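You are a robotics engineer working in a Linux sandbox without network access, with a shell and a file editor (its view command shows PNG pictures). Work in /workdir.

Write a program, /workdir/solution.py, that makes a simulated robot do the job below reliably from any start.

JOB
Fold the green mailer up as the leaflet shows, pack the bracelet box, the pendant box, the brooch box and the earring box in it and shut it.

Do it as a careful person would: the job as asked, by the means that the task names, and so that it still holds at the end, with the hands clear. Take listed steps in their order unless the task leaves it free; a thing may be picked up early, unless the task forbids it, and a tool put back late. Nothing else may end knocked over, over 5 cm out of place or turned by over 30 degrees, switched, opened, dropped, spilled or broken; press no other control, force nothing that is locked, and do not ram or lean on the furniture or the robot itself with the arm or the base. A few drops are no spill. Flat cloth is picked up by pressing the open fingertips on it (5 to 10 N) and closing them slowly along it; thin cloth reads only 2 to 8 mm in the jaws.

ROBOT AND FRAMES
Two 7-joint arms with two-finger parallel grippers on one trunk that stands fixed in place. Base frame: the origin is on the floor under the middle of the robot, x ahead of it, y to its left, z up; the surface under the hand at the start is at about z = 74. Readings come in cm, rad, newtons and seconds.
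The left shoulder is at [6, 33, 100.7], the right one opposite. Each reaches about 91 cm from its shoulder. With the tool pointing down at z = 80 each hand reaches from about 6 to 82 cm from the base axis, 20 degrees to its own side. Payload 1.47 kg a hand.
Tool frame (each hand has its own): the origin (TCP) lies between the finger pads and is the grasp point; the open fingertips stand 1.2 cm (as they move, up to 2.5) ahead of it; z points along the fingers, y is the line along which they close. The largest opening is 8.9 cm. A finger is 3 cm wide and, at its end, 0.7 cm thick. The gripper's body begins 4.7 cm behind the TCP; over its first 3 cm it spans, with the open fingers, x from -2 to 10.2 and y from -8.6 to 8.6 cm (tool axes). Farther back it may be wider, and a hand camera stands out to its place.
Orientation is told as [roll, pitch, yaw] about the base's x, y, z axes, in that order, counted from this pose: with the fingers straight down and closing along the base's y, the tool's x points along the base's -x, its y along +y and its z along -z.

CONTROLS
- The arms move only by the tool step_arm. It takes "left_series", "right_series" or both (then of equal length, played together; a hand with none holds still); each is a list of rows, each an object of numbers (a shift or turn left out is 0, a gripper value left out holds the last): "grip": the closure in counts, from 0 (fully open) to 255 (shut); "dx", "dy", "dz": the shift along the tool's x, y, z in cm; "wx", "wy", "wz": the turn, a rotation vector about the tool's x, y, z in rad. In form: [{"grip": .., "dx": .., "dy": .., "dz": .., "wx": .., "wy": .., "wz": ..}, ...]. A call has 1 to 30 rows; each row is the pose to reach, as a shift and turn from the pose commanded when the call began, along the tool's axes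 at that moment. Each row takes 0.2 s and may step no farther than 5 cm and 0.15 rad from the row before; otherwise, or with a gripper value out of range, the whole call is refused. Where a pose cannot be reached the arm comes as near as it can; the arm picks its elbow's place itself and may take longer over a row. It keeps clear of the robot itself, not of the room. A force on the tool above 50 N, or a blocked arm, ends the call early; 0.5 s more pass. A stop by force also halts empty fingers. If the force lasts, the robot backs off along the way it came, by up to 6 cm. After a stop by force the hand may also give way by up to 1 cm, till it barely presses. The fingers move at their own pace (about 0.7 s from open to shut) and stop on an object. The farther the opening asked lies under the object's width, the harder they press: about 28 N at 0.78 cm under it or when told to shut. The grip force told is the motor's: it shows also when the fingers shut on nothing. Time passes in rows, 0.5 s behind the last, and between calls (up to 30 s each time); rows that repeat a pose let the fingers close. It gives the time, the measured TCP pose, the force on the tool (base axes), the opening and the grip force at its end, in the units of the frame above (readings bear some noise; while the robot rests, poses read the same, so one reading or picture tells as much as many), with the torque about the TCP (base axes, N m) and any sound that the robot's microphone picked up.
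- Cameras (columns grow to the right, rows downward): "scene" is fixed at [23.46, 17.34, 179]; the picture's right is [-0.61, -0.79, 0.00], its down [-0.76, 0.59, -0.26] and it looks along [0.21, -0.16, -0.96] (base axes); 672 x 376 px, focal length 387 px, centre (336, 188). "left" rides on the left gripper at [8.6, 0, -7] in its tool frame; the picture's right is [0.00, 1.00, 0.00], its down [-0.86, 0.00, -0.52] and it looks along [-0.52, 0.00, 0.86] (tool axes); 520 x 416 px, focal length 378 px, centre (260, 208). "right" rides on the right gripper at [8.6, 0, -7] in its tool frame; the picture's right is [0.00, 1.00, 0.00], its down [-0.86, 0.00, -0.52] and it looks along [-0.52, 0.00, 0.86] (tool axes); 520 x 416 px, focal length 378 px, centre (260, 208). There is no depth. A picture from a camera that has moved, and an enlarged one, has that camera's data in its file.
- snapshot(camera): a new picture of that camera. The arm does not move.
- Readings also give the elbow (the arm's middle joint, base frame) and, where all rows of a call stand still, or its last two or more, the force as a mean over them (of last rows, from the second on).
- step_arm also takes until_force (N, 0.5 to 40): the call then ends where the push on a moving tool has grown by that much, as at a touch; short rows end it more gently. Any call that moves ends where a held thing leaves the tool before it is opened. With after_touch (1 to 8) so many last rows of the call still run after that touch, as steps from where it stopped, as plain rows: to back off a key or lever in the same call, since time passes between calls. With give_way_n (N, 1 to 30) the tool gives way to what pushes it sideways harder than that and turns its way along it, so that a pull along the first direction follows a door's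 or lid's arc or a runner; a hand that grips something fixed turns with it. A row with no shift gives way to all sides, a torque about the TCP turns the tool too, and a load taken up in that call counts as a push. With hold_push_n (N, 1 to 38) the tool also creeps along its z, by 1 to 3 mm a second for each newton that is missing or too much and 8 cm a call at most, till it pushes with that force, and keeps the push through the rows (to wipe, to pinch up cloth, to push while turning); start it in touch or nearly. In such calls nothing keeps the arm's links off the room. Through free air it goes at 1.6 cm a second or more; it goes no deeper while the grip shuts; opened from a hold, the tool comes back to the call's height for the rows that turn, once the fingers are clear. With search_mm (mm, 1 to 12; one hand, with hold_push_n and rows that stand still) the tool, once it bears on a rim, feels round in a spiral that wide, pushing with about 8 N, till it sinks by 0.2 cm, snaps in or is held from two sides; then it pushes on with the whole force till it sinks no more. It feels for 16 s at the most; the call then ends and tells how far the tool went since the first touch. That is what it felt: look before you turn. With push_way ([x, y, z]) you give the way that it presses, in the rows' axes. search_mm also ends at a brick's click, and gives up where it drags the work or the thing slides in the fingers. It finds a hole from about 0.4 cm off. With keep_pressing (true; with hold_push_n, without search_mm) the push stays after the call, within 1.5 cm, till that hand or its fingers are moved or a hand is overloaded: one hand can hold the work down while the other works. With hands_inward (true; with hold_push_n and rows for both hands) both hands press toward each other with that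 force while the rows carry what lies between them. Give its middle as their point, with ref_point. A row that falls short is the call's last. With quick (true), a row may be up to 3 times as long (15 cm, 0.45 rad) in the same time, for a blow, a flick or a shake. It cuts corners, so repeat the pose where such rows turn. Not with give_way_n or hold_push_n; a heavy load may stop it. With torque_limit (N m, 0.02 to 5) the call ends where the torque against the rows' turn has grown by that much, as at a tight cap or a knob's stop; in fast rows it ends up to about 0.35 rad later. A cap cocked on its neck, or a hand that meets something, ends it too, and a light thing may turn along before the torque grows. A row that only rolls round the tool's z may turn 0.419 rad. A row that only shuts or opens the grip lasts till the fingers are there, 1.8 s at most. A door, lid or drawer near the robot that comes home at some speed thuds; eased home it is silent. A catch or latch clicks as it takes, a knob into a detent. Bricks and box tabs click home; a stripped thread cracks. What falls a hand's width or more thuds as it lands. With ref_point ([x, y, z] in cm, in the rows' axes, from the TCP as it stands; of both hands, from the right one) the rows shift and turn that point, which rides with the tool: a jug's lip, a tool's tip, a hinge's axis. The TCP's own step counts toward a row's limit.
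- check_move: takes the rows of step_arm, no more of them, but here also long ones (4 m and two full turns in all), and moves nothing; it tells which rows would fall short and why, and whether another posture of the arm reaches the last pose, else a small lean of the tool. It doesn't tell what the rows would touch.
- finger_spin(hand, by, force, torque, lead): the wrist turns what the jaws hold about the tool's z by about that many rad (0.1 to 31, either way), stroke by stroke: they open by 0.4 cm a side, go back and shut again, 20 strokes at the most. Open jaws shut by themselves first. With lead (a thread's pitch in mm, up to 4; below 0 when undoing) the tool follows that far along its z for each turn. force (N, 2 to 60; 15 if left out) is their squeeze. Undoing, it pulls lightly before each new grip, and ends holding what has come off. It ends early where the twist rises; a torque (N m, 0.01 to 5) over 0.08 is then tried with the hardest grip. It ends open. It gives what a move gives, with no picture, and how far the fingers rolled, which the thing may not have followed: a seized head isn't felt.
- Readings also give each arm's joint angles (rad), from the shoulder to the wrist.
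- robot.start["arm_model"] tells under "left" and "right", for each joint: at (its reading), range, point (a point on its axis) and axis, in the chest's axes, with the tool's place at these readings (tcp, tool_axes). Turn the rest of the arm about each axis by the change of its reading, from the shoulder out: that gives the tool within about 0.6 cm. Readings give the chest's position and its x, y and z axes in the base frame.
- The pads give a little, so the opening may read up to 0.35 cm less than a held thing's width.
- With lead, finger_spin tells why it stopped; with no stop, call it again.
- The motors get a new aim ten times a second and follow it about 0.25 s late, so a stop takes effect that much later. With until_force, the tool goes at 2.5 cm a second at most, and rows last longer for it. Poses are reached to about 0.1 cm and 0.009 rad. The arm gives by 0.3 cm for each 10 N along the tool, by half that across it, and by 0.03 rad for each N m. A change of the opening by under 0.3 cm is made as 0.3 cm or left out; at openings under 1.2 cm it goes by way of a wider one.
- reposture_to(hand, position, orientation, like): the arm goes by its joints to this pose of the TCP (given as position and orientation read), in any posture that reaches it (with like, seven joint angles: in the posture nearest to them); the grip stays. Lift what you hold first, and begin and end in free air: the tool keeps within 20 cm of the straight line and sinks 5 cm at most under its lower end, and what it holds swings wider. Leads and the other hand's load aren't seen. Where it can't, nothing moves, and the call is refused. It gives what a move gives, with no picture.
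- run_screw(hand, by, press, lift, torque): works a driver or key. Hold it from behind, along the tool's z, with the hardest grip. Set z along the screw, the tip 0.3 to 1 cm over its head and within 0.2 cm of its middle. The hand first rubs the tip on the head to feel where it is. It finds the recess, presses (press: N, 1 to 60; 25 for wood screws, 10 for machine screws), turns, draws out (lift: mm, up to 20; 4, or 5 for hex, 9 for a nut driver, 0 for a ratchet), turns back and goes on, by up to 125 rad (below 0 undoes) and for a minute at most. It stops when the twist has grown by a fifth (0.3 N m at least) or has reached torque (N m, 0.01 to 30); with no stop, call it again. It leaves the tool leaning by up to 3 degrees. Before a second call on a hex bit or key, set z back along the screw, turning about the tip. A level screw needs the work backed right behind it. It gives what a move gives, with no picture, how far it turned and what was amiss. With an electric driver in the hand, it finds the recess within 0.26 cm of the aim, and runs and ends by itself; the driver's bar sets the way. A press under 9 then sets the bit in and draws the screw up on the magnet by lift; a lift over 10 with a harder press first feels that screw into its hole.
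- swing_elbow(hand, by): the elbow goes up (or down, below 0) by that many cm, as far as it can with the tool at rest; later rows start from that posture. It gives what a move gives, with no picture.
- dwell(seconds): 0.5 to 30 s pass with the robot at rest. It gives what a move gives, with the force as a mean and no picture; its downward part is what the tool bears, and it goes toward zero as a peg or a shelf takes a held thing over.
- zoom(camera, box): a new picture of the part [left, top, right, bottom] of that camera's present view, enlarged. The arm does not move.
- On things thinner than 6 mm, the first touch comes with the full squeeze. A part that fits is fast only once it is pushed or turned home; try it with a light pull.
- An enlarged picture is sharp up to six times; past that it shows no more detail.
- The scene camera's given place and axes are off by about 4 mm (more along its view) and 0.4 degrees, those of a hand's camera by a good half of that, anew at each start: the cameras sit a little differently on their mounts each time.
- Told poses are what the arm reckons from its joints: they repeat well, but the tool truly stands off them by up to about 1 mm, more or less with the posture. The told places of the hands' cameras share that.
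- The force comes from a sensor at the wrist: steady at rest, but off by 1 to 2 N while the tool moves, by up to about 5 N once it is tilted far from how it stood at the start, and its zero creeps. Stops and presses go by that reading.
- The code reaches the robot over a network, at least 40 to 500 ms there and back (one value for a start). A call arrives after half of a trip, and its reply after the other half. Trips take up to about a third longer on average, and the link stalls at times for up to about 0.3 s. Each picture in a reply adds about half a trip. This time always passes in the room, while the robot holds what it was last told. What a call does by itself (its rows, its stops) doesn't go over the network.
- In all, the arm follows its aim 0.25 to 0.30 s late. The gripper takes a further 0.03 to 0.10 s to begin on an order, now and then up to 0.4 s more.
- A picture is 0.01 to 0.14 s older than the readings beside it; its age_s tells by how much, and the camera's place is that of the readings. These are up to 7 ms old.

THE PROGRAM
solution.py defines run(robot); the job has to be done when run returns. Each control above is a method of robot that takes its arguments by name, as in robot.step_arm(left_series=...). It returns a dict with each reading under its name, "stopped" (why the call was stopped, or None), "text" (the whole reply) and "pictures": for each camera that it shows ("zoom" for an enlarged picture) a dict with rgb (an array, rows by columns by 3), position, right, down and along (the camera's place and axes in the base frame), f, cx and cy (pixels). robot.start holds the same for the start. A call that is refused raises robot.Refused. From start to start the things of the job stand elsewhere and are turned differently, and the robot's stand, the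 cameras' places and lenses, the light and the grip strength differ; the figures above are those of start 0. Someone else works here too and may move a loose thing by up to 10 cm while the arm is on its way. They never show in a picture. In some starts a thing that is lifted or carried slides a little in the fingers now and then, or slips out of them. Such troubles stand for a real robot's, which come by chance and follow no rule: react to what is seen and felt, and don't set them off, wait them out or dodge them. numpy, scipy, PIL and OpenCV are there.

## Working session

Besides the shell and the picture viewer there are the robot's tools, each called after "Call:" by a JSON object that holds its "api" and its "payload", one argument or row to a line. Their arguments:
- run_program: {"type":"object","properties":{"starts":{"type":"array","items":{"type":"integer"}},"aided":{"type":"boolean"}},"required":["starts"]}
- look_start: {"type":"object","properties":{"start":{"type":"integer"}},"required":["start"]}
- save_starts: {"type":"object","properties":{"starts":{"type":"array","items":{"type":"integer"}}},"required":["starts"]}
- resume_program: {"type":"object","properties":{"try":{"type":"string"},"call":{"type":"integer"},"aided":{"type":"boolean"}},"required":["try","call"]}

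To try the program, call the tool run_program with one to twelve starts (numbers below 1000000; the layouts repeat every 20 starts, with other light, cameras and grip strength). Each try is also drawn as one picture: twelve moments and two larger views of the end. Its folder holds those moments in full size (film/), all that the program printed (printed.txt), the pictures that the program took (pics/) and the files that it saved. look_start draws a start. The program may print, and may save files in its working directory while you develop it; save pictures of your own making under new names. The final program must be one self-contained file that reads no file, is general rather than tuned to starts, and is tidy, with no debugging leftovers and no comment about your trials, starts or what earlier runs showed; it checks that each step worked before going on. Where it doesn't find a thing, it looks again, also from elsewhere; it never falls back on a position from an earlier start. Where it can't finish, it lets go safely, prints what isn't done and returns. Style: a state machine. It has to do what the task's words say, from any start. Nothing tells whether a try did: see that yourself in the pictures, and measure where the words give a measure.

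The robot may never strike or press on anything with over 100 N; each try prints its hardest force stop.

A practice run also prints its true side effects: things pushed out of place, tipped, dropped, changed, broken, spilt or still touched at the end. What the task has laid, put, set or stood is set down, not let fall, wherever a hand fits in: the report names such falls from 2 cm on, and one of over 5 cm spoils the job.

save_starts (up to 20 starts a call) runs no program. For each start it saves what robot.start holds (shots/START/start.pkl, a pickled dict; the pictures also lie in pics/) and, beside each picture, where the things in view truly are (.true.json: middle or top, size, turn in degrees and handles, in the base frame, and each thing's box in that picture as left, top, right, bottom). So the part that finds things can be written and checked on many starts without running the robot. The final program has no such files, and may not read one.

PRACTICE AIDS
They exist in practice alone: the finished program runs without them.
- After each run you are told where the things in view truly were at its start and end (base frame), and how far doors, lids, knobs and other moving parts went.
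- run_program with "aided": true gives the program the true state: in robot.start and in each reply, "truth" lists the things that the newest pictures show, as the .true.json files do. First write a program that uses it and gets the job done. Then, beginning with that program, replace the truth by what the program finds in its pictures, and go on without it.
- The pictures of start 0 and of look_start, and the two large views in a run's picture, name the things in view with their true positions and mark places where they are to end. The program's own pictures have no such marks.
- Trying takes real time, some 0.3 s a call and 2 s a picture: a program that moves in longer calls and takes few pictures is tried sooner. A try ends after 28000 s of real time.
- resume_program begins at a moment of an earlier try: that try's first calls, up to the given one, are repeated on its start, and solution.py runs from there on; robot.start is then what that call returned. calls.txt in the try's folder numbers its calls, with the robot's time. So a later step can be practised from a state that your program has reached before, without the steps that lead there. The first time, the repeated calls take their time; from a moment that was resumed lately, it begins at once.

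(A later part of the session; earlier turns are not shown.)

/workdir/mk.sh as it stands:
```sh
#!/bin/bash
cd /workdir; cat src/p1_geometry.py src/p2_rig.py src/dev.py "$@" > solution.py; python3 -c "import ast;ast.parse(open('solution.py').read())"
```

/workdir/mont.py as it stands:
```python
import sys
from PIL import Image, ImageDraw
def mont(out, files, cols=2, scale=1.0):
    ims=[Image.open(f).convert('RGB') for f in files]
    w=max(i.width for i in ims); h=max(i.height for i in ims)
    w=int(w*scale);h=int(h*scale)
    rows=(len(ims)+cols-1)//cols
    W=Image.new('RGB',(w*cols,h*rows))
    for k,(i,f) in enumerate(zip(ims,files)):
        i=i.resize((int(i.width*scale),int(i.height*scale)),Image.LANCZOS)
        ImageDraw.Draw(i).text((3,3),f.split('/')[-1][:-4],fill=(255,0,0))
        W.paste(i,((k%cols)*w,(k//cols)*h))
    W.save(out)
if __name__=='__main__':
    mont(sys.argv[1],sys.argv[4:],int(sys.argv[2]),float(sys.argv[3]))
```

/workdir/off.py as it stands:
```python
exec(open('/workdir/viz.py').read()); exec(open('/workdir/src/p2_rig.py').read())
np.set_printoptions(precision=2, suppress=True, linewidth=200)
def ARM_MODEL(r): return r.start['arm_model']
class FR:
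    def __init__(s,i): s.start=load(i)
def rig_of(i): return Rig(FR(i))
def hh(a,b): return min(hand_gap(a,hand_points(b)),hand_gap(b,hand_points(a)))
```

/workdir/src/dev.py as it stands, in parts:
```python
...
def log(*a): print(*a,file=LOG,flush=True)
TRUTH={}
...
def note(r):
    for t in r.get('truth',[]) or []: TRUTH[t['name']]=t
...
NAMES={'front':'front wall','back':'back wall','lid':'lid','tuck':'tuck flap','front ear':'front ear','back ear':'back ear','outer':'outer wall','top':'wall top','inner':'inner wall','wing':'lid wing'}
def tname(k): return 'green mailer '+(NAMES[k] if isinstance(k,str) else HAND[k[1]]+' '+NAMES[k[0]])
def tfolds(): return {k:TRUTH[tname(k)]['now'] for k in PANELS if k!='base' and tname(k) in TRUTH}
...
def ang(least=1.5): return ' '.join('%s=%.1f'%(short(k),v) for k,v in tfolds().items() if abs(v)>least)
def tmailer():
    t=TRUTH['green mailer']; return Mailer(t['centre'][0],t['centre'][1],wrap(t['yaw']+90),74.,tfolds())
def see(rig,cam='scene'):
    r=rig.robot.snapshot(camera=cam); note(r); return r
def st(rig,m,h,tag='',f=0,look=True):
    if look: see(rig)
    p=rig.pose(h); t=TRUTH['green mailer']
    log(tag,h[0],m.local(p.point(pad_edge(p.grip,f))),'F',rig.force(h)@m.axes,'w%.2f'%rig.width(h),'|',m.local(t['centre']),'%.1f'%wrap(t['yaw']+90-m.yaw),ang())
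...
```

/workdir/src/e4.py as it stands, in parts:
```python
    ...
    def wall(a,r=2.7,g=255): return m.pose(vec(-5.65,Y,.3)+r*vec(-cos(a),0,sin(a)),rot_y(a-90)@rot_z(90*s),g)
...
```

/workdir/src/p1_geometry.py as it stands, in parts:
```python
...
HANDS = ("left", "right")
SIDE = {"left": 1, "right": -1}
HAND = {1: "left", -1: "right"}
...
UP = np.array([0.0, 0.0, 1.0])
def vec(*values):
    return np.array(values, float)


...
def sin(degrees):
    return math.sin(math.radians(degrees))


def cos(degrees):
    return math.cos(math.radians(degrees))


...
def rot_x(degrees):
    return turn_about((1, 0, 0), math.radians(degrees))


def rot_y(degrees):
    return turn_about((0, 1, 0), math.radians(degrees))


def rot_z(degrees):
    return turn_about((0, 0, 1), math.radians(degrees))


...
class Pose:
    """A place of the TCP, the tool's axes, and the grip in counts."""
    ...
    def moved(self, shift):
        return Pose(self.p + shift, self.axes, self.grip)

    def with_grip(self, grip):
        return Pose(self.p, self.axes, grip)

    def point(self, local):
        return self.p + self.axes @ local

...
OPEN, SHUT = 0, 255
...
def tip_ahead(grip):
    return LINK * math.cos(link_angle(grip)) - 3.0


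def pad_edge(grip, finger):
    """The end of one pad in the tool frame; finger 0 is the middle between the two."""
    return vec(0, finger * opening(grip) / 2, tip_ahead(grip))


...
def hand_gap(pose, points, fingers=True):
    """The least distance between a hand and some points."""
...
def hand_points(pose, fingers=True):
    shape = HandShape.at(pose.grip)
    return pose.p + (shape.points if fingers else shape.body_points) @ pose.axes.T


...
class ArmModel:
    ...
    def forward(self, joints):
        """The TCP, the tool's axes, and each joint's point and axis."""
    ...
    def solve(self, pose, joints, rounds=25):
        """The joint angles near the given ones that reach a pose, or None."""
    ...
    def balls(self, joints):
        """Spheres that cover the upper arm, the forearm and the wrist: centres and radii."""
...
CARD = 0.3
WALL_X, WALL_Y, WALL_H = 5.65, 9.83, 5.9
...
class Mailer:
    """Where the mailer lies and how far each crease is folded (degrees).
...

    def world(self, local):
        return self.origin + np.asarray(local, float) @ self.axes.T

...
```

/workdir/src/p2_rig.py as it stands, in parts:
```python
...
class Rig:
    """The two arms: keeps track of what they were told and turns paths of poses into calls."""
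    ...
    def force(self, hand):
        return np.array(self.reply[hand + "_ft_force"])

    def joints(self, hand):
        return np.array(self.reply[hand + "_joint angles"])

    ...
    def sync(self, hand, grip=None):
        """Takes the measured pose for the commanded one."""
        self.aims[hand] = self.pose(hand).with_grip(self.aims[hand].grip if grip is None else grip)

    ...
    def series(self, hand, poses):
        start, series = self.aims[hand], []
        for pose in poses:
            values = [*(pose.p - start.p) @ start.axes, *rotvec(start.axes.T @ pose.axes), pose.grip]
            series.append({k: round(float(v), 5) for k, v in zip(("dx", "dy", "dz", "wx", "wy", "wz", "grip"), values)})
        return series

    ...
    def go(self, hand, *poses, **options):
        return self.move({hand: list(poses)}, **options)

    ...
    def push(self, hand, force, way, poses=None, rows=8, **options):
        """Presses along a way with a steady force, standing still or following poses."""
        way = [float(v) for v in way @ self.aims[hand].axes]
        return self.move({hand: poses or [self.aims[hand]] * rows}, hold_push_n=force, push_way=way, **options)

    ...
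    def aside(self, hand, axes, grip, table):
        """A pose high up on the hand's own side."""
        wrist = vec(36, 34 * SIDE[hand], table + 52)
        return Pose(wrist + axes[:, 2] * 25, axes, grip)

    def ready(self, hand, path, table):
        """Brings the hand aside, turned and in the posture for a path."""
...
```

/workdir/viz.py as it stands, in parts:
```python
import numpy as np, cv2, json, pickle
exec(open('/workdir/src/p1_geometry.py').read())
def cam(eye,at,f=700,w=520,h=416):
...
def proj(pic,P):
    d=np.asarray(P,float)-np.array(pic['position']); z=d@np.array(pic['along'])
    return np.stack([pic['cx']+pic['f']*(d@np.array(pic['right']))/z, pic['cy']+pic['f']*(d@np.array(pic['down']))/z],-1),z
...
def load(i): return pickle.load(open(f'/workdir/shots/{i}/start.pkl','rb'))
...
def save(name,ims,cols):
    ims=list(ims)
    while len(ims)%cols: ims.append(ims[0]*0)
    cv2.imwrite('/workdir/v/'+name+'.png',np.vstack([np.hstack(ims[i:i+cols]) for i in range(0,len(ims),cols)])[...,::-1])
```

View /workdir/v/a.png

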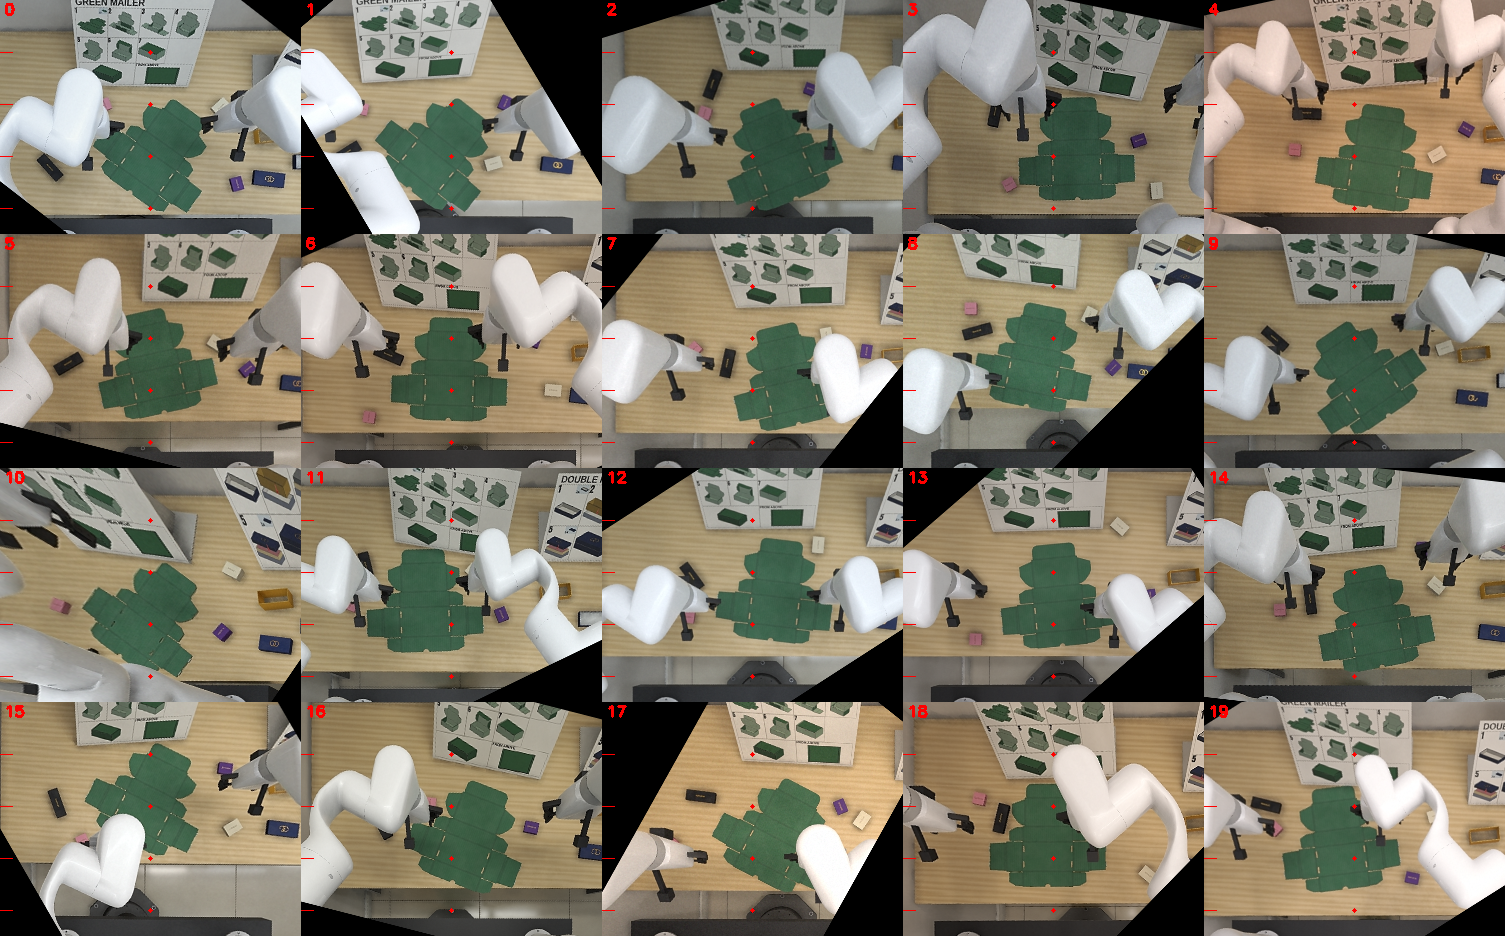

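```bash
cd /workdir
cat > src/p4_fold.py <<'E'


# ----------------------------------------------------------------------------- folding

def tilted(back=0.0, left=0.0, roll=0.0):
    """A turn of the upright hand: rolled about itself, its top leaning to the left and toward the lid."""
    return rot_y(back) @ rot_x(-left) @ rot_z(roll)


def span(first, last, pitch):
    return np.linspace(first, last, math.ceil(abs(last - first) / pitch) + 1)


class Folder:
    """The moves that fold the mailer. self.mailer tells where it is believed to lie."""

    def __init__(self, rig):
        self.rig, self.mailer = rig, None

    def local(self, hand, feature=None):
        pose = self.rig.pose(hand)
        return self.mailer.local(pose.point(pad_edge(self.rig.aims[hand].grip, 0) if feature is None else feature))

    def fetch(self, hand, path, rise=12.0):
        """Brings the hand over the first pose of a path."""
        over = path[0].moved(UP * rise)
        self.rig.ready(hand, [over, *path], self.mailer.origin[2])
        self.rig.go(hand, over)

    def leave(self, hand, *shifts):
        """Takes the hand off the work by shifts in the mailer's frame, then aside."""
        rig = self.rig
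        rig.sync(hand)
        for shift in shifts:
            rig.shift(hand, self.mailer.axes @ shift)
        rig.sync(hand)
        rig.go(hand, rig.aside(hand, rig.aims[hand].axes, rig.aims[hand].grip, self.mailer.origin[2]))

    def hold_down(self, hand, pose, force):
        """Presses the mailer onto the table and keeps it so."""
        self.fetch(hand, [pose])
        self.rig.go(hand, pose.moved(UP * 0.5))
        self.rig.push(hand, force, -UP, keep_pressing=True)

    def let_up(self, hand):
        self.rig.sync(hand)
        self.rig.shift(hand, UP * 1.5, step=0.5)
        self.leave(hand, UP * 14)

    # The back crease is broken in from the front: the base is swung up while the back wall is held flat.

    def swung(self, side, angle, radius, lean, grip=OPEN, finger=1, off=0.0):
        """The lifting hand at the front wall while the base is swung up by an angle."""
        place = (WALL_X - radius * cos(angle) + off * sin(angle), 3.5 * side, radius * sin(angle) + off * cos(angle))
        return self.mailer.pose(place, tilted(-lean, 0, 90 * side), grip, pad_edge(grip, finger * side))

    def swing_plan(self, side):
        hold = self.mailer.pose((8.6, -side, 0.65), tilted(13, 0, 180), OPEN)
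        return hold, [self.swung(side, *row) for row in ((0, 18, 3.5), (36, 17, 3.5), (0, 17, 35), (55, 14, 35), (80, 14, 10))]

    def lift_base(self, side):
        """Lifts the front edge by the pad's friction, far enough to leave it standing off the table."""
        rig, hand, edge = self.rig, HAND[side], pad_edge(OPEN, side)
        rig.go(hand, self.swung(side, 0, 18.0, 3.5, off=0.8))
        rig.go(hand, self.swung(side, 0, 17.9, 3.5, off=-0.08), step=0.3)
        rig.push(hand, 7, self.mailer.axes[:, 0], rows=10)
        self.mailer = self.mailer.shifted(self.local(hand, edge)[0] + 11.52, 0)
        for first in (0, 19):
            x, _, z = self.local(hand, edge)
            way = self.mailer.axes @ vec(cos(first + 9), 0, -sin(first + 9))
            rig.push(hand, 6, way, [self.swung(side, first + a, math.hypot(WALL_X - x, z), 3.5) for a in span(1, 19, 1.6)])
        rig.shift(hand, self.mailer.axes[:, 0] * -5)
        rig.sync(hand)

    def scoop_front_wall(self, side):
        """Slides a finger under the front edge and swings the base up until the wall lies between the fingers."""
        self.rig.go(HAND[side], self.swung(side, 20, 21, 35), self.swung(side, 0, 19, 35, off=1.0))
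        self.rig.go(HAND[side], self.swung(side, 0, 18.3, 35, off=0.15), self.swung(side, 0, 16, 35, off=0.15),
                    *[self.swung(side, a, 16 - a / 28, 35) for a in span(8, 55, 8)], step=1.5)

    def crease_back(self, side):
        rig, hand = self.rig, HAND[side]
        rig.go(hand, *[self.swung(side, 55, 14, 35, grip) for grip in (50, 100, 150, 200, 230, SHUT, SHUT)])
        rig.go(hand, *[self.swung(side, a, 14, 90 - a, SHUT, 0, 0.15) for a in (*span(58, 80, 4), *span(76, 55, 7))])

    def carrying(self, mailer, side, base=0.0, wall=55.0, grip=SHUT):
        """The hand that holds the front wall, with the base swung up by an angle."""
        hinge = vec(WALL_X - 2 * WALL_X * cos(base), 3.5 * side, 0.45 + 2 * WALL_X * sin(base))
        return mailer.pose(hinge + 2.7 * vec(-cos(wall), 0, sin(wall)), tilted(wall - 90, 0, 90 * side), grip)

    def lay_and_square(self, side, goal):
        """Lays the base down again, draws the mailer to its working place and lets go."""
        rig, hand = self.rig, HAND[side]
        rig.go(hand, *[self.carrying(self.mailer, side, a) for a in span(50, 0, 7)])
        rig.go(hand, *[self.carrying(self.mailer.towards(goal, t), side) for t in span(0, 1, 0.07)])
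        self.mailer = goal
        rig.go(hand, self.carrying(goal, side, wall=40))
        rig.go(hand, *[goal.pose((-7.8, 3.5 * side, 2.0), tilted(-50, 0, 90 * side), grip, pad_edge(grip, side))
                       for grip in (220, 190, 160, 160)])
        self.leave(hand, vec(-3.5, 0, 0.5), vec(-2, 0, 4), vec(0, 0, 8))

    # A crease springs back by about 60 degrees, so the long walls are folded that far past upright.

    def on_wall(self, end, y, angle, radius, turn, finger):
        """The shut hand with an edge of its tip on the outside of the front (-1) or back (1) wall."""
        place = (end * (WALL_X + radius * cos(angle) + 0.15 * sin(angle)), y, 0.15 + radius * sin(angle) - 0.15 * cos(angle))
        return self.mailer.pose(place, turn, SHUT, vec(0, finger * 0.7, tip_ahead(SHUT)))

    def press_wall(self, hand, end, y, turn, finger, angle):
        """Presses a wall that is folded far over on, until its measured angle is the one asked."""
        rig, aim, reached = self.rig, 133.0, 133.0
        for _ in range(6):
            aim += min(10.0, angle - reached + 0.5)
            rig.go(hand, self.on_wall(end, y, aim, 5.1, turn, finger), step=0.3)
            x, _, z = self.local(hand, vec(0, finger * 0.7, tip_ahead(SHUT)))
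            reached = math.degrees(math.atan2(z - 0.15, end * x - WALL_X)) + 1.7
            log('   press',round(aim,1),round(reached,1),rig.force(hand)@self.mailer.axes); see(rig); log('     ',ang(),self.mailer.local(TRUTH['green mailer']['centre']))
            if reached > angle - 0.7 or np.linalg.norm(rig.force(hand)) > 34:
                break
        rig.go(hand, *[self.on_wall(end, y, a, 5.1, turn, finger) for a in span(aim, 130, 5)])

    def hold_flap(self, side):
        self.hold_down(HAND[side], self.mailer.pose((0, 18.8 * side, CARD), tilted(roll=-90 * side), 20), 33)

    def raise_back_wall(self, side, angle):
        rig, hand, y = self.rig, HAND[side], -2.0 * side
        start = self.mailer.folds["back"]
        def at(a, radius):
            return self.on_wall(1, y, a, radius, tilted(np.interp(a, (60, 130), (-8, 8)), 0, 90 * side), -side)
        hook = at(start, 22.2).moved(self.mailer.axes @ vec(1.5, 0, -2.5))
        over = [at(a, 22.2).moved(UP * -2.5 * cos(a) + self.mailer.axes[:, 0] * 0) for a in span(start + 5, 60, 6)]
        over += [at(a, np.interp(a, (60, 90), (21, 19.5))) for a in span(68, 133, 6)]
        down = [at(133, r) for r in (15, 10, 5.1)]
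        self.fetch(hand, [hook, *over[::4], down[-1]], 8)
        rig.go(hand, hook); st(rig,self.mailer,hand,'hook')
        rig.go(hand, *over[:6]); st(rig,self.mailer,hand,'o1')
        rig.go(hand, *over[6:]); st(rig,self.mailer,hand,'over')
        rig.go(hand, *down); st(rig,self.mailer,hand,'down')
        self.press_wall(hand, 1, y, tilted(8, 0, 90 * side), -side, angle)
        rig.go(hand, *down[::-1], *[at(a, 19.5) for a in span(133, 72, 7)])
        rig.shift(hand, UP * 9)

    def raise_front_wall(self, side, angle):
        rig, hand, y = self.rig, HAND[side], -4.0 * side
        def at(a, radius=5.1):
            return self.on_wall(-1, y, a, radius, tilted(np.interp(a, (40, 110), (-40, -18)), 0, 90 * side), side)
        hook = at(5, 8.5)
        over = [at(a) for a in span(8, 133, 8)]
        rig.go(hand, Pose(hook.p + UP * 26, rig.aims[hand].axes, SHUT), hook.moved(UP * 10), hook)
        rig.go(hand, *over); st(rig,self.mailer,hand,'over')
        self.press_wall(hand, -1, y, tilted(-18, 0, 90 * side), side, angle)
        rig.go(hand, *[at(a) for a in span(130, 70, 8)])
        self.leave(hand, vec(-1.5, 0, 0), UP * 12)
E
python3 - <<'E'
s=open('/workdir/src/p1_geometry.py').read()
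s=s.replace('''    def world(self, local):''','''    def shifted(self, x, y):
        return Mailer(*self.world((x, y, 0))[:2], self.yaw, self.origin[2], self.folds)

    def towards(self, other, part):
        x, y, table = self.origin + (other.origin - self.origin) * part
        return Mailer(x, y, self.yaw + (other.yaw - self.yaw) * part, table, self.folds)

    def world(self, local):''')
open('/workdir/src/p1_geometry.py','w').write(s)
E
cat > src/e6.py <<'E'
def run(robot):
    note(robot.start); rig=Rig(robot); f=Folder(rig); see(rig); m=f.mailer=tmailer()
    s=1 if m.world((-11,0,0))[1]<0 else -1
    F,G=HAND[s],HAND[-s]
    hold,path=f.swing_plan(s)
    rig.ready(F,path,74); f.hold_down(G,hold,28); f.fetch(F,path)
    f.lift_base(s); st(rig,f.mailer,F,'lifted')
    f.scoop_front_wall(s); st(rig,f.mailer,F,'scooped')
    f.crease_back(s); st(rig,f.mailer,F,'creased')
    f.let_up(G); st(rig,f.mailer,F,'up')
    x,y=m.origin[:2]
    f.lay_and_square(s,Mailer(min(x,max(x-5,38)),y*.5,0,74)); st(rig,f.mailer,F,'laid')
    s=-1; F,G=HAND[s],HAND[-s]
    f.mailer=tmailer(); f.hold_flap(-s); st(rig,f.mailer,G,'hold'); f.mailer=tmailer()
    f.raise_back_wall(s,150); st(rig,f.mailer,F,'BACK'); f.mailer=tmailer()
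    f.raise_front_wall(s,150); st(rig,f.mailer,F,'FRONT')
    f.let_up(G); st(rig,f.mailer,G,'end')
E
sed -i 's#src/p2_rig.py src/dev.py#src/p2_rig.py src/p4_fold.py src/dev.py#' mk.sh; ./mk.sh src/e6.py
cat >> off.py <<'E'
exec(open('/workdir/src/p4_fold.py').read())
E
python3 - <<'E'
exec(open('/workdir/off.py').read())
rig=rig_of(18); f=Folder(rig); m=f.mailer=Mailer(40,0,0,74)
s=-1
hold,path=f.swing_plan(s); print([round(hh(hold,p),1) for p in path], round(hh(hold,f.swung(s,80,14,10,SHUT,0)),1))
for fin in (1,-1): print(m.local(f.on_wall(1,0,133,5.1,tilted(8,0,90*s),fin).point(pad_edge(255,0))))
E
```

```text
[4.0, 4.0, 4.0, np.float64(3.3), np.float64(-1.4)] 1.9
[ 1.59 -0.    4.08]
[2.97 0.   3.88]
```

```bash
cd /workdir; python3 - <<'E'
s=open('/workdir/src/p4_fold.py').read()
s=s.replace("0, 90 * side), -side)\n        hook","0, 90 * side), side)\n        hook").replace("tilted(8, 0, 90 * side), -side, angle","tilted(8, 0, 90 * side), side, angle")
s=s.replace("(-40, -18)), 0, 90 * side), side)","(-40, -18)), 0, 90 * side), -side)").replace("tilted(-18, 0, 90 * side), side, angle","tilted(-18, 0, 90 * side), -side, angle")
open('/workdir/src/p4_fold.py','w').write(s)
E
./mk.sh src/e6.py
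```

```text
(no output)
```

Call:
{"api": "run_program", "payload": {
  "starts": [9],
  "aided": true
}}

```text
start 9: the program ran to its end; ended at 136 s after 87 calls; force stops 2, the hardest at 115 N; side effects: pressed on wallx- with the arm or base; picture: runs/022_start9/film.png
truly, at the start (base frame, cm): green mailer middle [39.4, -6.5, 74.1], turned -56.0 degrees; bracelet box middle [59.6, 30.4, 74.8], turned -131.0 degrees; green mailer inside top [39.8, -6.2, 74.3], turned -56.0 degrees; pendant box middle [55.5, -34.0, 74.8], turned -71.0 degrees; brooch box middle [66.3, -17.6, 74.8], turned 83.0 degrees; earring box middle [37.7, 36.2, 74.8], turned -93.0 degrees; green mailer right back ear middle [53.1, -11.7, 74.1], turned to 0.0 degrees (shut 90.0, open 0.0); green mailer right inner wall middle [50.2, -22.5, 74.1], turned to 0.0 degrees (shut 90.0, open 0.0); green mailer right wall top middle [48.4, -19.8, 74.1], turned to 0.0 degrees (shut 90.0, open 0.0); green mailer right outer wall middle [46.5, -17.1, 74.1], turned to -0.0 degrees (shut 90.0, open 0.0); green mailer right lid wing middle [59.7, -6.0, 74.1], turned to 0.0 degrees (shut 90.0, open 0.0); green mailer right front ear middle [39.0, -21.1, 74.1], turned to -0.0 degrees (shut 90.0, open 0.0); green mailer back wall middle [46.6, -1.7, 74.1], turned to -0.0 degrees (shut 90.0, open 0.0); green mailer left lid wing middle [47.6, 12.1, 74.1], turned to 0.0 degrees (shut 90.0, open 0.0); green mailer left back ear middle [39.8, 8.2, 74.1], turned to 0.0 degrees (shut 90.0, open 0.0); green mailer lid middle [53.6, 3.0, 74.1], turned to -0.0 degrees (shut 90.0, open 0.0)
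truly, at the end (base frame, cm): green mailer middle [39.2, -6.7, 74.2], turned -56.0 degrees; bracelet box middle [59.6, 30.4, 74.8], turned -131.0 degrees; green mailer inside top [39.5, -6.5, 74.3], turned -56.0 degrees; pendant box middle [55.5, -34.0, 74.8], turned -71.0 degrees; brooch box middle [66.3, -17.6, 74.8], turned 83.0 degrees; earring box middle [37.7, 36.2, 74.8], turned -93.0 degrees; green mailer right inner wall middle [49.9, -22.7, 74.2], turned to -0.0 degrees (shut 90.0, open 0.0); green mailer right front ear middle [38.8, -21.3, 74.2], turned to 0.0 degrees (shut 90.0, open 0.0); green mailer right wall top middle [48.1, -20.0, 74.2], turned to -0.0 degrees (shut 90.0, open 0.0); green mailer right outer wall middle [46.3, -17.3, 74.2], turned to 0.0 degrees (shut 90.0, open 0.0); ring box lid middle [36.5, -44.5, 74.8], turned -97.0 degrees; gold box neck middle [53.0, -45.0, 75.7], turned -84.0 degrees; green mailer right back ear middle [52.9, -11.9, 74.2], turned to 0.0 degrees (shut 90.0, open 0.0); green mailer front wall middle [32.1, -11.5, 74.2], turned to 0.0 degrees (shut 90.0, open 0.0); green mailer back wall middle [46.4, -1.9, 74.2], turned to -0.0 degrees (shut 90.0, open 0.0); green mailer right lid wing middle [59.5, -6.2, 74.2], turned to 0.1 degrees (shut 90.0, open 0.0)
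truly, parts that move: green mailer right back ear turns from 90 (shut) to 0 (open) degrees: 0 at the start, 0 to 0 on the way, 0 at the end; green mailer right inner wall turns from 90 (shut) to 0 (open) degrees: 0 at the start, 0 to 0 on the way, -0 at the end; green mailer right wall top turns from 90 (shut) to 0 (open) degrees: 0 at the start, 0 to 0 on the way, -0 at the end; green mailer right outer wall turns from 90 (shut) to 0 (open) degrees: -0 at the start, -0 to -0 on the way, 0 at the end; green mailer right lid wing turns from 90 (shut) to 0 (open) degrees: 0 at the start, 0 to 0.1 on the way, 0.1 at the end; green mailer right front ear turns from 90 (shut) to 0 (open) degrees: -0 at the start, -0 to -0 on the way, 0 at the end; green mailer back wall turns from 90 (shut) to 0 (open) degrees: -0 at the start, -0 to -0 on the way, -0 at the end; green mailer left lid wing turns from 90 (shut) to 0 (open) degrees: 0 at the start, 0 to 0.1 on the way, 0.1 at the end
```

```bash
cd /workdir; d=$(ls -d runs/*|tail -1); echo $d; cat $d/log.txt
```

```text
runs/022_start9
   STOP step_arm stopped in row 2 (left hand): the arm was blocked (arm near the other arm); the commanded pose is now the meas
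lifted l [-11.47  10.53   3.22] F [ 0.19 -0.25 -0.1 ] w8.88 | [-11.57  -0.     0.2 ] 0.0 
scooped l [-7.02 10.62  3.1 ] F [ 0.17 -0.11  0.  ] w8.88 | [-11.57  -0.     0.2 ] 0.0 
creased l [-8.28 10.55  2.82] F [ 0.22 -0.03  0.1 ] w0.00 | [-11.57  -0.     0.2 ] 0.0 
up l [-8.27 10.56  2.79] F [ 0.22 -0.03 -0.2 ] w0.00 | [-11.8    0.03   0.2 ] 0.0 
   STOP step_arm stopped in row 9 (left hand): the force on the tool passed its limit at 50 N (the readings are from after the 
   STOP step_arm stopped in row 9 (left hand): the arm was blocked (forearm on something outside); the commanded pose is now th
laid l [ 3.97 20.73 25.54] F [ 3.7  2.2 -1.2] w3.36 | [ 1.5  -3.15  0.2 ] 34.0 
   STOP reposture_to stopped (left hand): the arm was blocked (forearm on something outside); the commanded pose is now the measure
   STOP step_arm stopped in row 1 (left hand): the arm was blocked; the commanded pose is now the measured one
   STOP step_arm stopped in row 3 (left hand): the arm was blocked (forearm on something outside); the commanded pose is now th
   STOP step_arm stopped in row 2 (left hand): the arm was blocked (forearm on something outside); the commanded pose is now th
   STOP step_arm stopped in row 2 (left hand): the arm was blocked (forearm on something outside); the commanded pose is now th
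hold l [13.55 18.   25.88] F [ 1.88 -1.15 -1.3 ] w8.20 | [0.  0.  0.2] 0.0 
   STOP step_arm stopped in row 2 (right hand): the force on the tool passed its limit at 115 N (the readings are from after th
hook r [29.94  1.93  0.05] F [ 0.72 -0.    1.  ] w0.03 | [0.  0.  0.2] 0.0 
o1 r [25.13  2.02  9.84] F [0.06 0.08 0.1 ] w0.00 | [-0.42 -0.08  0.2 ] 0.0 
over r [-6.87  1.99 14.28] F [0.14 0.03 0.2 ] w0.00 | [-0.42 -0.08  0.2 ] 0.0 
down r [2.88 2.05 3.86] F [0.19 0.11 0.2 ] w0.00 | [-0.42 -0.08  0.2 ] 0.0 
   press 143.0 143.7 [ 0.22 -0.03  0.1 ]
       [-0.42 -0.08  0.2 ]
   press 149.8 150.0 [0.19 0.11 0.3 ]
       [-0.42 -0.08  0.2 ]
BACK r [12.36  2.   27.69] F [ 0.19 -0.25  0.1 ] w0.00 | [-0.42 -0.08  0.2 ] 0.0 
over r [-2.95  4.01 15.57] F [0.06 0.08 0.2 ] w0.00 | [0.  0.  0.2] 0.0 
   press 143.0 106.6 [-0.03  0.14 -0.1 ]
       [0.  0.  0.2]
   press 153.0 108.9 [0.  0.  0.2]
       [0.  0.  0.2]
   press 163.0 110.8 [0.03 0.22 0.  ]
       [0.  0.  0.2]
   press 173.0 112.3 [0.19 0.11 0.2 ]
       [0.  0.  0.2]
   press 183.0 113.6 [ 0.22 -0.03  0.  ]
       [0.  0.  0.2]
   press 193.0 113.9 [0.19 0.11 0.2 ]
       [0.  0.  0.2]
FRONT r [ -7.22 -20.83  26.78] F [-0.22  0.39 -0.1 ] w0.00 | [0.  0.  0.2] 0.0 
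   STOP step_arm stopped in row 4 (left hand): the arm was blocked (forearm on something outside); the commanded pose is now th
end l [20.86 19.55 39.28] F [ 2.1  -1.18 -1.4 ] w8.20 | [0.  0.  0.2] 0.0 
```

```bash
cd /workdir; d=$(ls -d runs/*|tail -1); ls $d/film; head -12 $d/calls.txt; python3 mont.py v/a.png 3 0.7 $(ls $d/film/*.png | head -6)
```

```text
00_0s.png
01_13s.png
02_33s.png
03_41s.png
04_59s.png
05_79s.png
06_86s.png
07_98s.png
08_109s.png
09_113s.png
10_125s.png
11_136s.png
1 0.1 s snapshot
2 3.1 s reposture_to
3 4.0 s step_arm
4 7.5 s reposture_to
5 8.4 s step_arm
6 11.3 s step_arm
7 12.8 s step_arm
8 15.0 s step_arm
9 15.9 s reposture_to
10 16.8 s step_arm
11 20.1 s step_arm
12 21.7 s step_arm
```

View /workdir/v/a.png

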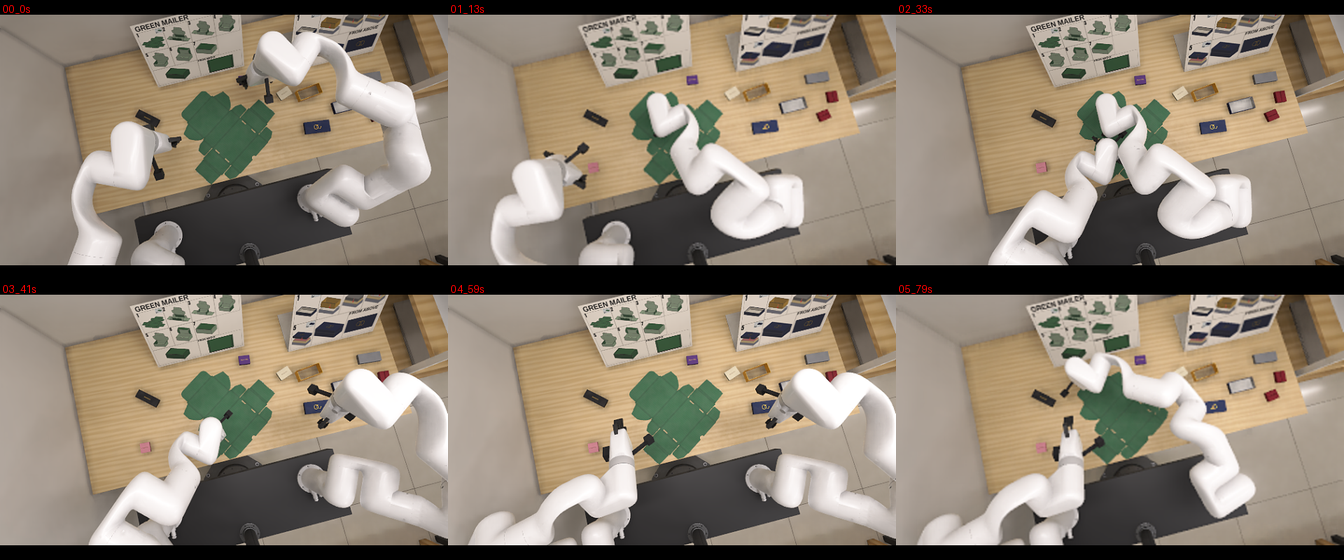

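```bash
cd /workdir; cat > src/e7.py <<'E'
import pickle
def run(robot):
    note(robot.start); rig=Rig(robot); rng=np.random.default_rng(1); m=Mailer(0,0,0,74.); out=[]; moves=[]
    home={h:rig.pose(h).with_grip(255) for h in HANDS}; hj={h:rig.joints(h) for h in HANDS}
    def go(h,p,**k):
        j0=rig.joints(h); p0=rig.aims[h]; r=rig.go(h,p,**k); moves.append((h,j0,(p0.p,p0.axes),(rig.pose(h).p,rig.pose(h).axes),rig.joints(h),r)); return r
    for k in range(26):
        A,B=HANDS if k%2 else HANDS[::-1]; s=SIDE[B]
        a=m.pose((rng.uniform(40,50),s*rng.uniform(-3,8),12),tilted(rng.uniform(-15,20),-s*rng.uniform(0,15),-s*rng.choice([90,180])*0.999),255)
        b=m.pose(a.p-vec(0,0,74)+vec(rng.uniform(-22,8),-s*rng.uniform(0,12),rng.uniform(-2,8)),tilted(rng.uniform(-25,5),s*rng.uniform(-15,10),s*90),255)
        far=b.moved(vec(0,s*35,0))
        try:
            rig.ready(B,[far,b],74); rig.ready(A,[a],74)
        except Exception as e: log('x',str(e)[:80]); continue
        if go(A,a): continue
        if go(B,far): continue
        # stop before the hands themselves meet
        t=1.0
        for u in np.arange(0,1.01,.02):
            q=far.towards(b,u)
            if min(hand_gap(a,hand_points(q)[(hand_points(q)-q.p)@q.axes[:,2]>-14]),9)<1.5: t=u;break
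        goal=far.towards(b,t)
        if k<3: log(robot.check_move(**{B+'_series':rig.series(B,[far.towards(goal,u) for u in (.5,.8,1)])})['text'][:600])
        r=go(B,goal,step=1.2)
        out.append((rig.joints('left'),rig.joints('right'),r)); log(k,round(t,2),bool(r))
        rig.sync(B); go(B,far); go(A,rig.aside(A,a.axes,255,74)); go(B,rig.aside(B,b.axes,255,74))
    pickle.dump((out,moves,robot.start['arm_model']),open('data.pkl','wb'))
E
./mk.sh src/e7.py
```

```text
(no output)
```

Call:
{"api": "run_program", "payload": {
  "starts": [18]
}}

```text
start 18: the program ran to its end; ended at 539 s after 264 calls; force stops 0; side effects: none; picture: runs/023_start18/film.png
truly, at the start (base frame, cm): green mailer middle [40.9, 2.6, 74.1], turned -90.0 degrees; bracelet box middle [55.2, 19.9, 74.8], turned 167.0 degrees; green mailer inside top [41.3, 2.6, 74.3], turned -90.0 degrees; pendant box middle [33.6, -35.7, 74.8], turned -130.0 degrees; brooch box middle [65.1, -29.6, 74.8], turned 153.0 degrees; earring box middle [62.6, 28.1, 74.8], turned -103.0 degrees; green mailer left wall top middle [40.9, 18.7, 74.1], turned to 0.0 degrees (shut 90.0, open 0.0); green mailer left inner wall middle [41.0, 21.9, 74.1], turned to 0.0 degrees (shut 90.0, open 0.0); green mailer left outer wall middle [40.9, 15.4, 74.1], turned to -0.0 degrees (shut 90.0, open 0.0); green mailer left back ear middle [49.4, 14.6, 74.1], turned to 0.0 degrees (shut 90.0, open 0.0); green mailer left front ear middle [32.5, 14.6, 74.1], turned to -0.0 degrees (shut 90.0, open 0.0); green mailer right inner wall middle [40.8, -16.7, 74.1], turned to 0.0 degrees (shut 90.0, open 0.0); green mailer right wall top middle [40.8, -13.5, 74.1], turned to 0.0 degrees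 (shut 90.0, open 0.0); green mailer left lid wing middle [58.1, 13.4, 74.1], turned to 0.0 degrees (shut 90.0, open 0.0); green mailer right outer wall middle [40.9, -10.2, 74.1], turned to -0.0 degrees (shut 90.0, open 0.0); green mailer back wall middle [49.5, 2.6, 74.1], turned to -0.0 degrees (shut 90.0, open 0.0)
truly, at the end (base frame, cm): green mailer middle [40.9, 2.6, 74.1], turned -90.0 degrees; bracelet box middle [55.2, 19.9, 74.8], turned 167.0 degrees; green mailer inside top [41.3, 2.6, 74.3], turned -90.0 degrees; pendant box middle [33.6, -35.7, 74.8], turned -130.0 degrees; brooch box middle [65.1, -29.6, 74.8], turned 153.0 degrees; earring box middle [62.6, 28.1, 74.8], turned -103.0 degrees; green mailer left inner wall middle [41.0, 21.9, 74.1], turned to 0.0 degrees (shut 90.0, open 0.0); green mailer left wall top middle [40.9, 18.7, 74.1], turned to 0.0 degrees (shut 90.0, open 0.0); green mailer left outer wall middle [40.9, 15.4, 74.1], turned to -0.0 degrees (shut 90.0, open 0.0); ring box lid middle [36.5, -54.5, 74.8], turned -97.0 degrees; gold box neck middle [53.0, -55.0, 75.7], turned -84.0 degrees; green mailer left front ear middle [32.5, 14.6, 74.1], turned to -0.0 degrees (shut 90.0, open 0.0); green mailer left back ear middle [49.4, 14.6, 74.1], turned to 0.0 degrees (shut 90.0, open 0.0); green mailer right inner wall middle [40.8, -16.7, 74.1], turned to 0.0 degrees (shut 90.0, open 0.0); green mailer right wall top middle [40.8, -13.5, 74.1], turned to 0.0 degrees (shut 90.0, open 0.0); green mailer left lid wing middle [58.1, 13.4, 74.1], turned to 0.0 degrees (shut 90.0, open 0.0)
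truly, parts that move: green mailer left wall top turns from 90 (shut) to 0 (open) degrees: 0 at the start, 0 to 0 on the way, 0 at the end; green mailer left inner wall turns from 90 (shut) to 0 (open) degrees: 0 at the start, 0 to 0 on the way, 0 at the end; green mailer left outer wall turns from 90 (shut) to 0 (open) degrees: -0 at the start, -0 to -0 on the way, -0 at the end; green mailer left back ear turns from 90 (shut) to 0 (open) degrees: 0 at the start, 0 to 0 on the way, 0 at the end; green mailer left front ear turns from 90 (shut) to 0 (open) degrees: -0 at the start, -0 to -0 on the way, -0 at the end; green mailer right inner wall turns from 90 (shut) to 0 (open) degrees: 0 at the start, 0 to 0 on the way, 0 at the end; green mailer right wall top turns from 90 (shut) to 0 (open) degrees: 0 at the start, 0 to 0 on the way, 0 at the end; green mailer left lid wing turns from 90 (shut) to 0 (open) degrees: 0 at the start, 0 to 0 on the way, 0 at the end
```

```bash
cd /workdir; d=$(ls -d runs/*|tail -1); echo $d; ls $d; cut -c1-420 $d/log.txt | sed 's/; the commanded.*//' | head -70
```

```text
runs/023_start18
calls.txt
data.pkl
film
film.png
log.txt
pics
printed.txt
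solution.py
every row is in reach
0 0.38 False
every row is in reach
1 1.0 False
every row is in reach
2 0.28 False
3 0.36 False
4 1.0 False
x the right hand cannot reach its work
6 0.28 False
7 0.48 False
8 1.0 False
9 0.42 False
10 0.48 False
11 1.0 False
12 0.6 False
13 1.0 False
14 0.18 False
15 0.3 False
16 0.84 False
17 0.5 False
18 1.0 False
19 1.0 False
20 0.72 False
21 0.26 False
22 1.0 False
23 1.0 False
24 0.38 False
25 1.0 False
```

```bash
cd /workdir; cat > ikchk.py <<'E'
exec(open('/workdir/off.py').read())
import sys
out,moves,am=pickle.load(open('runs/023_start18/data.pkl','rb'))
rig=rig_of(18)
E=[]
for h,j0,p0,p1,j1,r in moves:
    arm=rig.arms[h]; a,b=Pose(*p0,0),Pose(*p1,0); j=j0
    for u in np.linspace(0,1,12)[1:]:
        j=arm.solve(a.towards(b,u),j)
        if j is None: break
    if j is None: print('none'); continue
    e=np.linalg.norm(arm.forward(j)[2][3]-arm.forward(j1)[2][3]); E.append(e)
    if len(E)<16: print(h[0],j0,j1,j,'%.1f'%e, arm.forward(j1)[2][3])
print(np.percentile(E,[50,80,95,100]))
print([round(min(np.linalg.norm(rig.arms['left'].balls(a)[0][:,None]-rig.arms['right'].balls(b)[0][None],axis=2).ravel()),0) for a,b,r in out])
E
python3 ikchk.py
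```

```text
r [ 0.92 -0.85 -0.71  2.48 -0.36  1.13 -1.14] [ 1.39  0.26 -0.61  2.13  0.38  0.53 -1.09] [ 1.46  0.27 -0.69  2.12  0.42  0.54 -1.12] 0.7 [ 11.07 -22.11 127.92]
l [ 0.18 -0.62 -0.2   2.48 -0.4   1.15 -1.4 ] [ 0.27 -0.68 -0.02  2.78 -0.35  0.99 -1.12] [ 0.27 -0.68 -0.02  2.78 -0.35  0.99 -1.12] 0.0 [ -7.82  36.9  126.75]
l [ 0.27 -0.68 -0.02  2.78 -0.35  0.99 -1.12] [ 0.41 -0.44  0.23  2.59 -0.22  1.02 -0.82] [ 0.41 -0.44  0.23  2.59 -0.22  1.02 -0.82] 0.0 [ -1.57  34.99 129.4 ]
l [ 0.41 -0.44  0.23  2.59 -0.22  1.02 -0.82] [ 0.27 -0.68 -0.03  2.78 -0.36  0.99 -1.11] [ 0.27 -0.69 -0.02  2.78 -0.35  0.99 -1.12] 0.1 [ -7.88  36.97 126.71]
r [ 1.39  0.26 -0.61  2.13  0.38  0.53 -1.09] [ 0.94 -0.85 -0.71  2.48 -0.38  1.14 -1.13] [ 0.94 -0.86 -0.72  2.48 -0.39  1.14 -1.12] 0.2 [ -2.83 -50.74 122.9 ]
l [ 0.27 -0.68 -0.02  2.78 -0.36  0.99 -1.11] [ 0.19 -0.62 -0.21  2.48 -0.41  1.16 -1.4 ] [ 0.19 -0.63 -0.2   2.48 -0.41  1.16 -1.4 ] 0.0 [ -6.54  36.47 127.45]
l [ 0.3  -0.64 -0.25  2.48  0.06  1.21 -1.5 ] [ 0.58  0.23  0.1   2.05  0.16  0.69 -1.02] [ 0.59  0.23  0.1   2.05  0.16  0.69 -1.02] 0.0 [ 15.62  26.01 127.97]
r [ 0.77 -0.78 -0.63  2.46 -0.69  1.24 -1.1 ] [ 0.72 -0.89 -0.53  2.9  -0.78  1.03 -0.82] [ 0.72 -0.89 -0.53  2.9  -0.78  1.03 -0.82] 0.1 [ -7.25 -48.04 122.7 ]
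r [ 0.72 -0.89 -0.53  2.9  -0.78  1.03 -0.82] [ 1.16  0.07 -0.12  2.17 -0.33  0.97 -0.32] [ 1.21  0.07 -0.18  2.17 -0.33  0.97 -0.33] 0.1 [  9.49 -26.62 129.55]
r [ 1.16  0.07 -0.12  2.17 -0.33  0.97 -0.32] [ 0.71 -0.88 -0.53  2.9  -0.77  1.02 -0.82] [ 0.69 -0.87 -0.51  2.9  -0.75  1.01 -0.83] 0.7 [ -7.17 -47.94 122.81]
l [ 0.58  0.23  0.1   2.06  0.16  0.68 -1.02] [ 0.28 -0.63 -0.23  2.48  0.07  1.21 -1.52] [ 0.28 -0.63 -0.23  2.48  0.07  1.21 -1.51] 0.0 [ -6.29  37.75 127.37]
r [ 0.71 -0.88 -0.53  2.9  -0.77  1.02 -0.82] [ 0.76 -0.77 -0.63  2.46 -0.69  1.23 -1.11] [ 0.76 -0.77 -0.63  2.46 -0.69  1.23 -1.11] 0.1 [ -4.41 -47.27 124.65]
r [ 0.87 -0.83 -0.67  2.46 -0.41  1.27 -1.14] [ 1.31  0.21 -0.53  2.11  0.2   0.7  -0.92] [ 1.36  0.22 -0.58  2.11  0.22  0.71 -0.93] 0.3 [ 11.29 -23.41 128.36]
l [ 0.18 -0.6  -0.2   2.5  -0.38  0.97 -1.38] [ 0.23 -0.28 -0.09  2.5  -0.4   0.7  -1.12] [ 0.23 -0.28 -0.09  2.5  -0.4   0.7  -1.12] 0.0 [  3.15  34.12 130.29]
l [ 0.23 -0.28 -0.09  2.5  -0.4   0.7  -1.12] [ 0.31 -0.19  0.07  2.39 -0.39  0.78 -0.9 ] [ 0.31 -0.19  0.07  2.39 -0.39  0.78 -0.9 ] 0.0 [  5.58  32.74 130.44]
[ 0.13  0.45  0.73 17.41]
[np.float64(17.0), np.float64(9.0), np.float64(18.0), np.float64(24.0), np.float64(15.0), np.float64(19.0), np.float64(17.0), np.float64(14.0), np.float64(24.0), np.float64(20.0), np.float64(17.0), np.float64(15.0), np.float64(15.0), np.float64(23.0), np.float64(19.0), np.float64(22.0), np.float64(16.0), np.float64(22.0), np.float64(13.0), np.float64(17.0), np.float64(26.0), np.float64(13.0), np.float64(15.0), np.float64(22.0), np.float64(12.0)]
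```

```bash
cd /workdir; python3 - <<'E'
exec(open('/workdir/off.py').read())
ims=[]
for i in (3,4,6,9):
    p=load(i)['pictures']['scene']; im=p['rgb'].copy()
    for y,c in ((50,(255,0,0)),(60,(0,160,0)),(70,(0,0,255)),(80,(200,0,200))):
        for x in np.arange(-60,60,4):
            uv,z=proj(p,vec(x,y,0)); cv2.circle(im,tuple(int(t) for t in uv),1,c,-1)
        for zz in np.arange(74,140,3):
            uv,z=proj(p,vec(100,y,zz)); cv2.circle(im,tuple(int(t) for t in uv),1,c,-1)
    ims.append(im)
save('a',ims,2)
E
```

```text
(no output)
```

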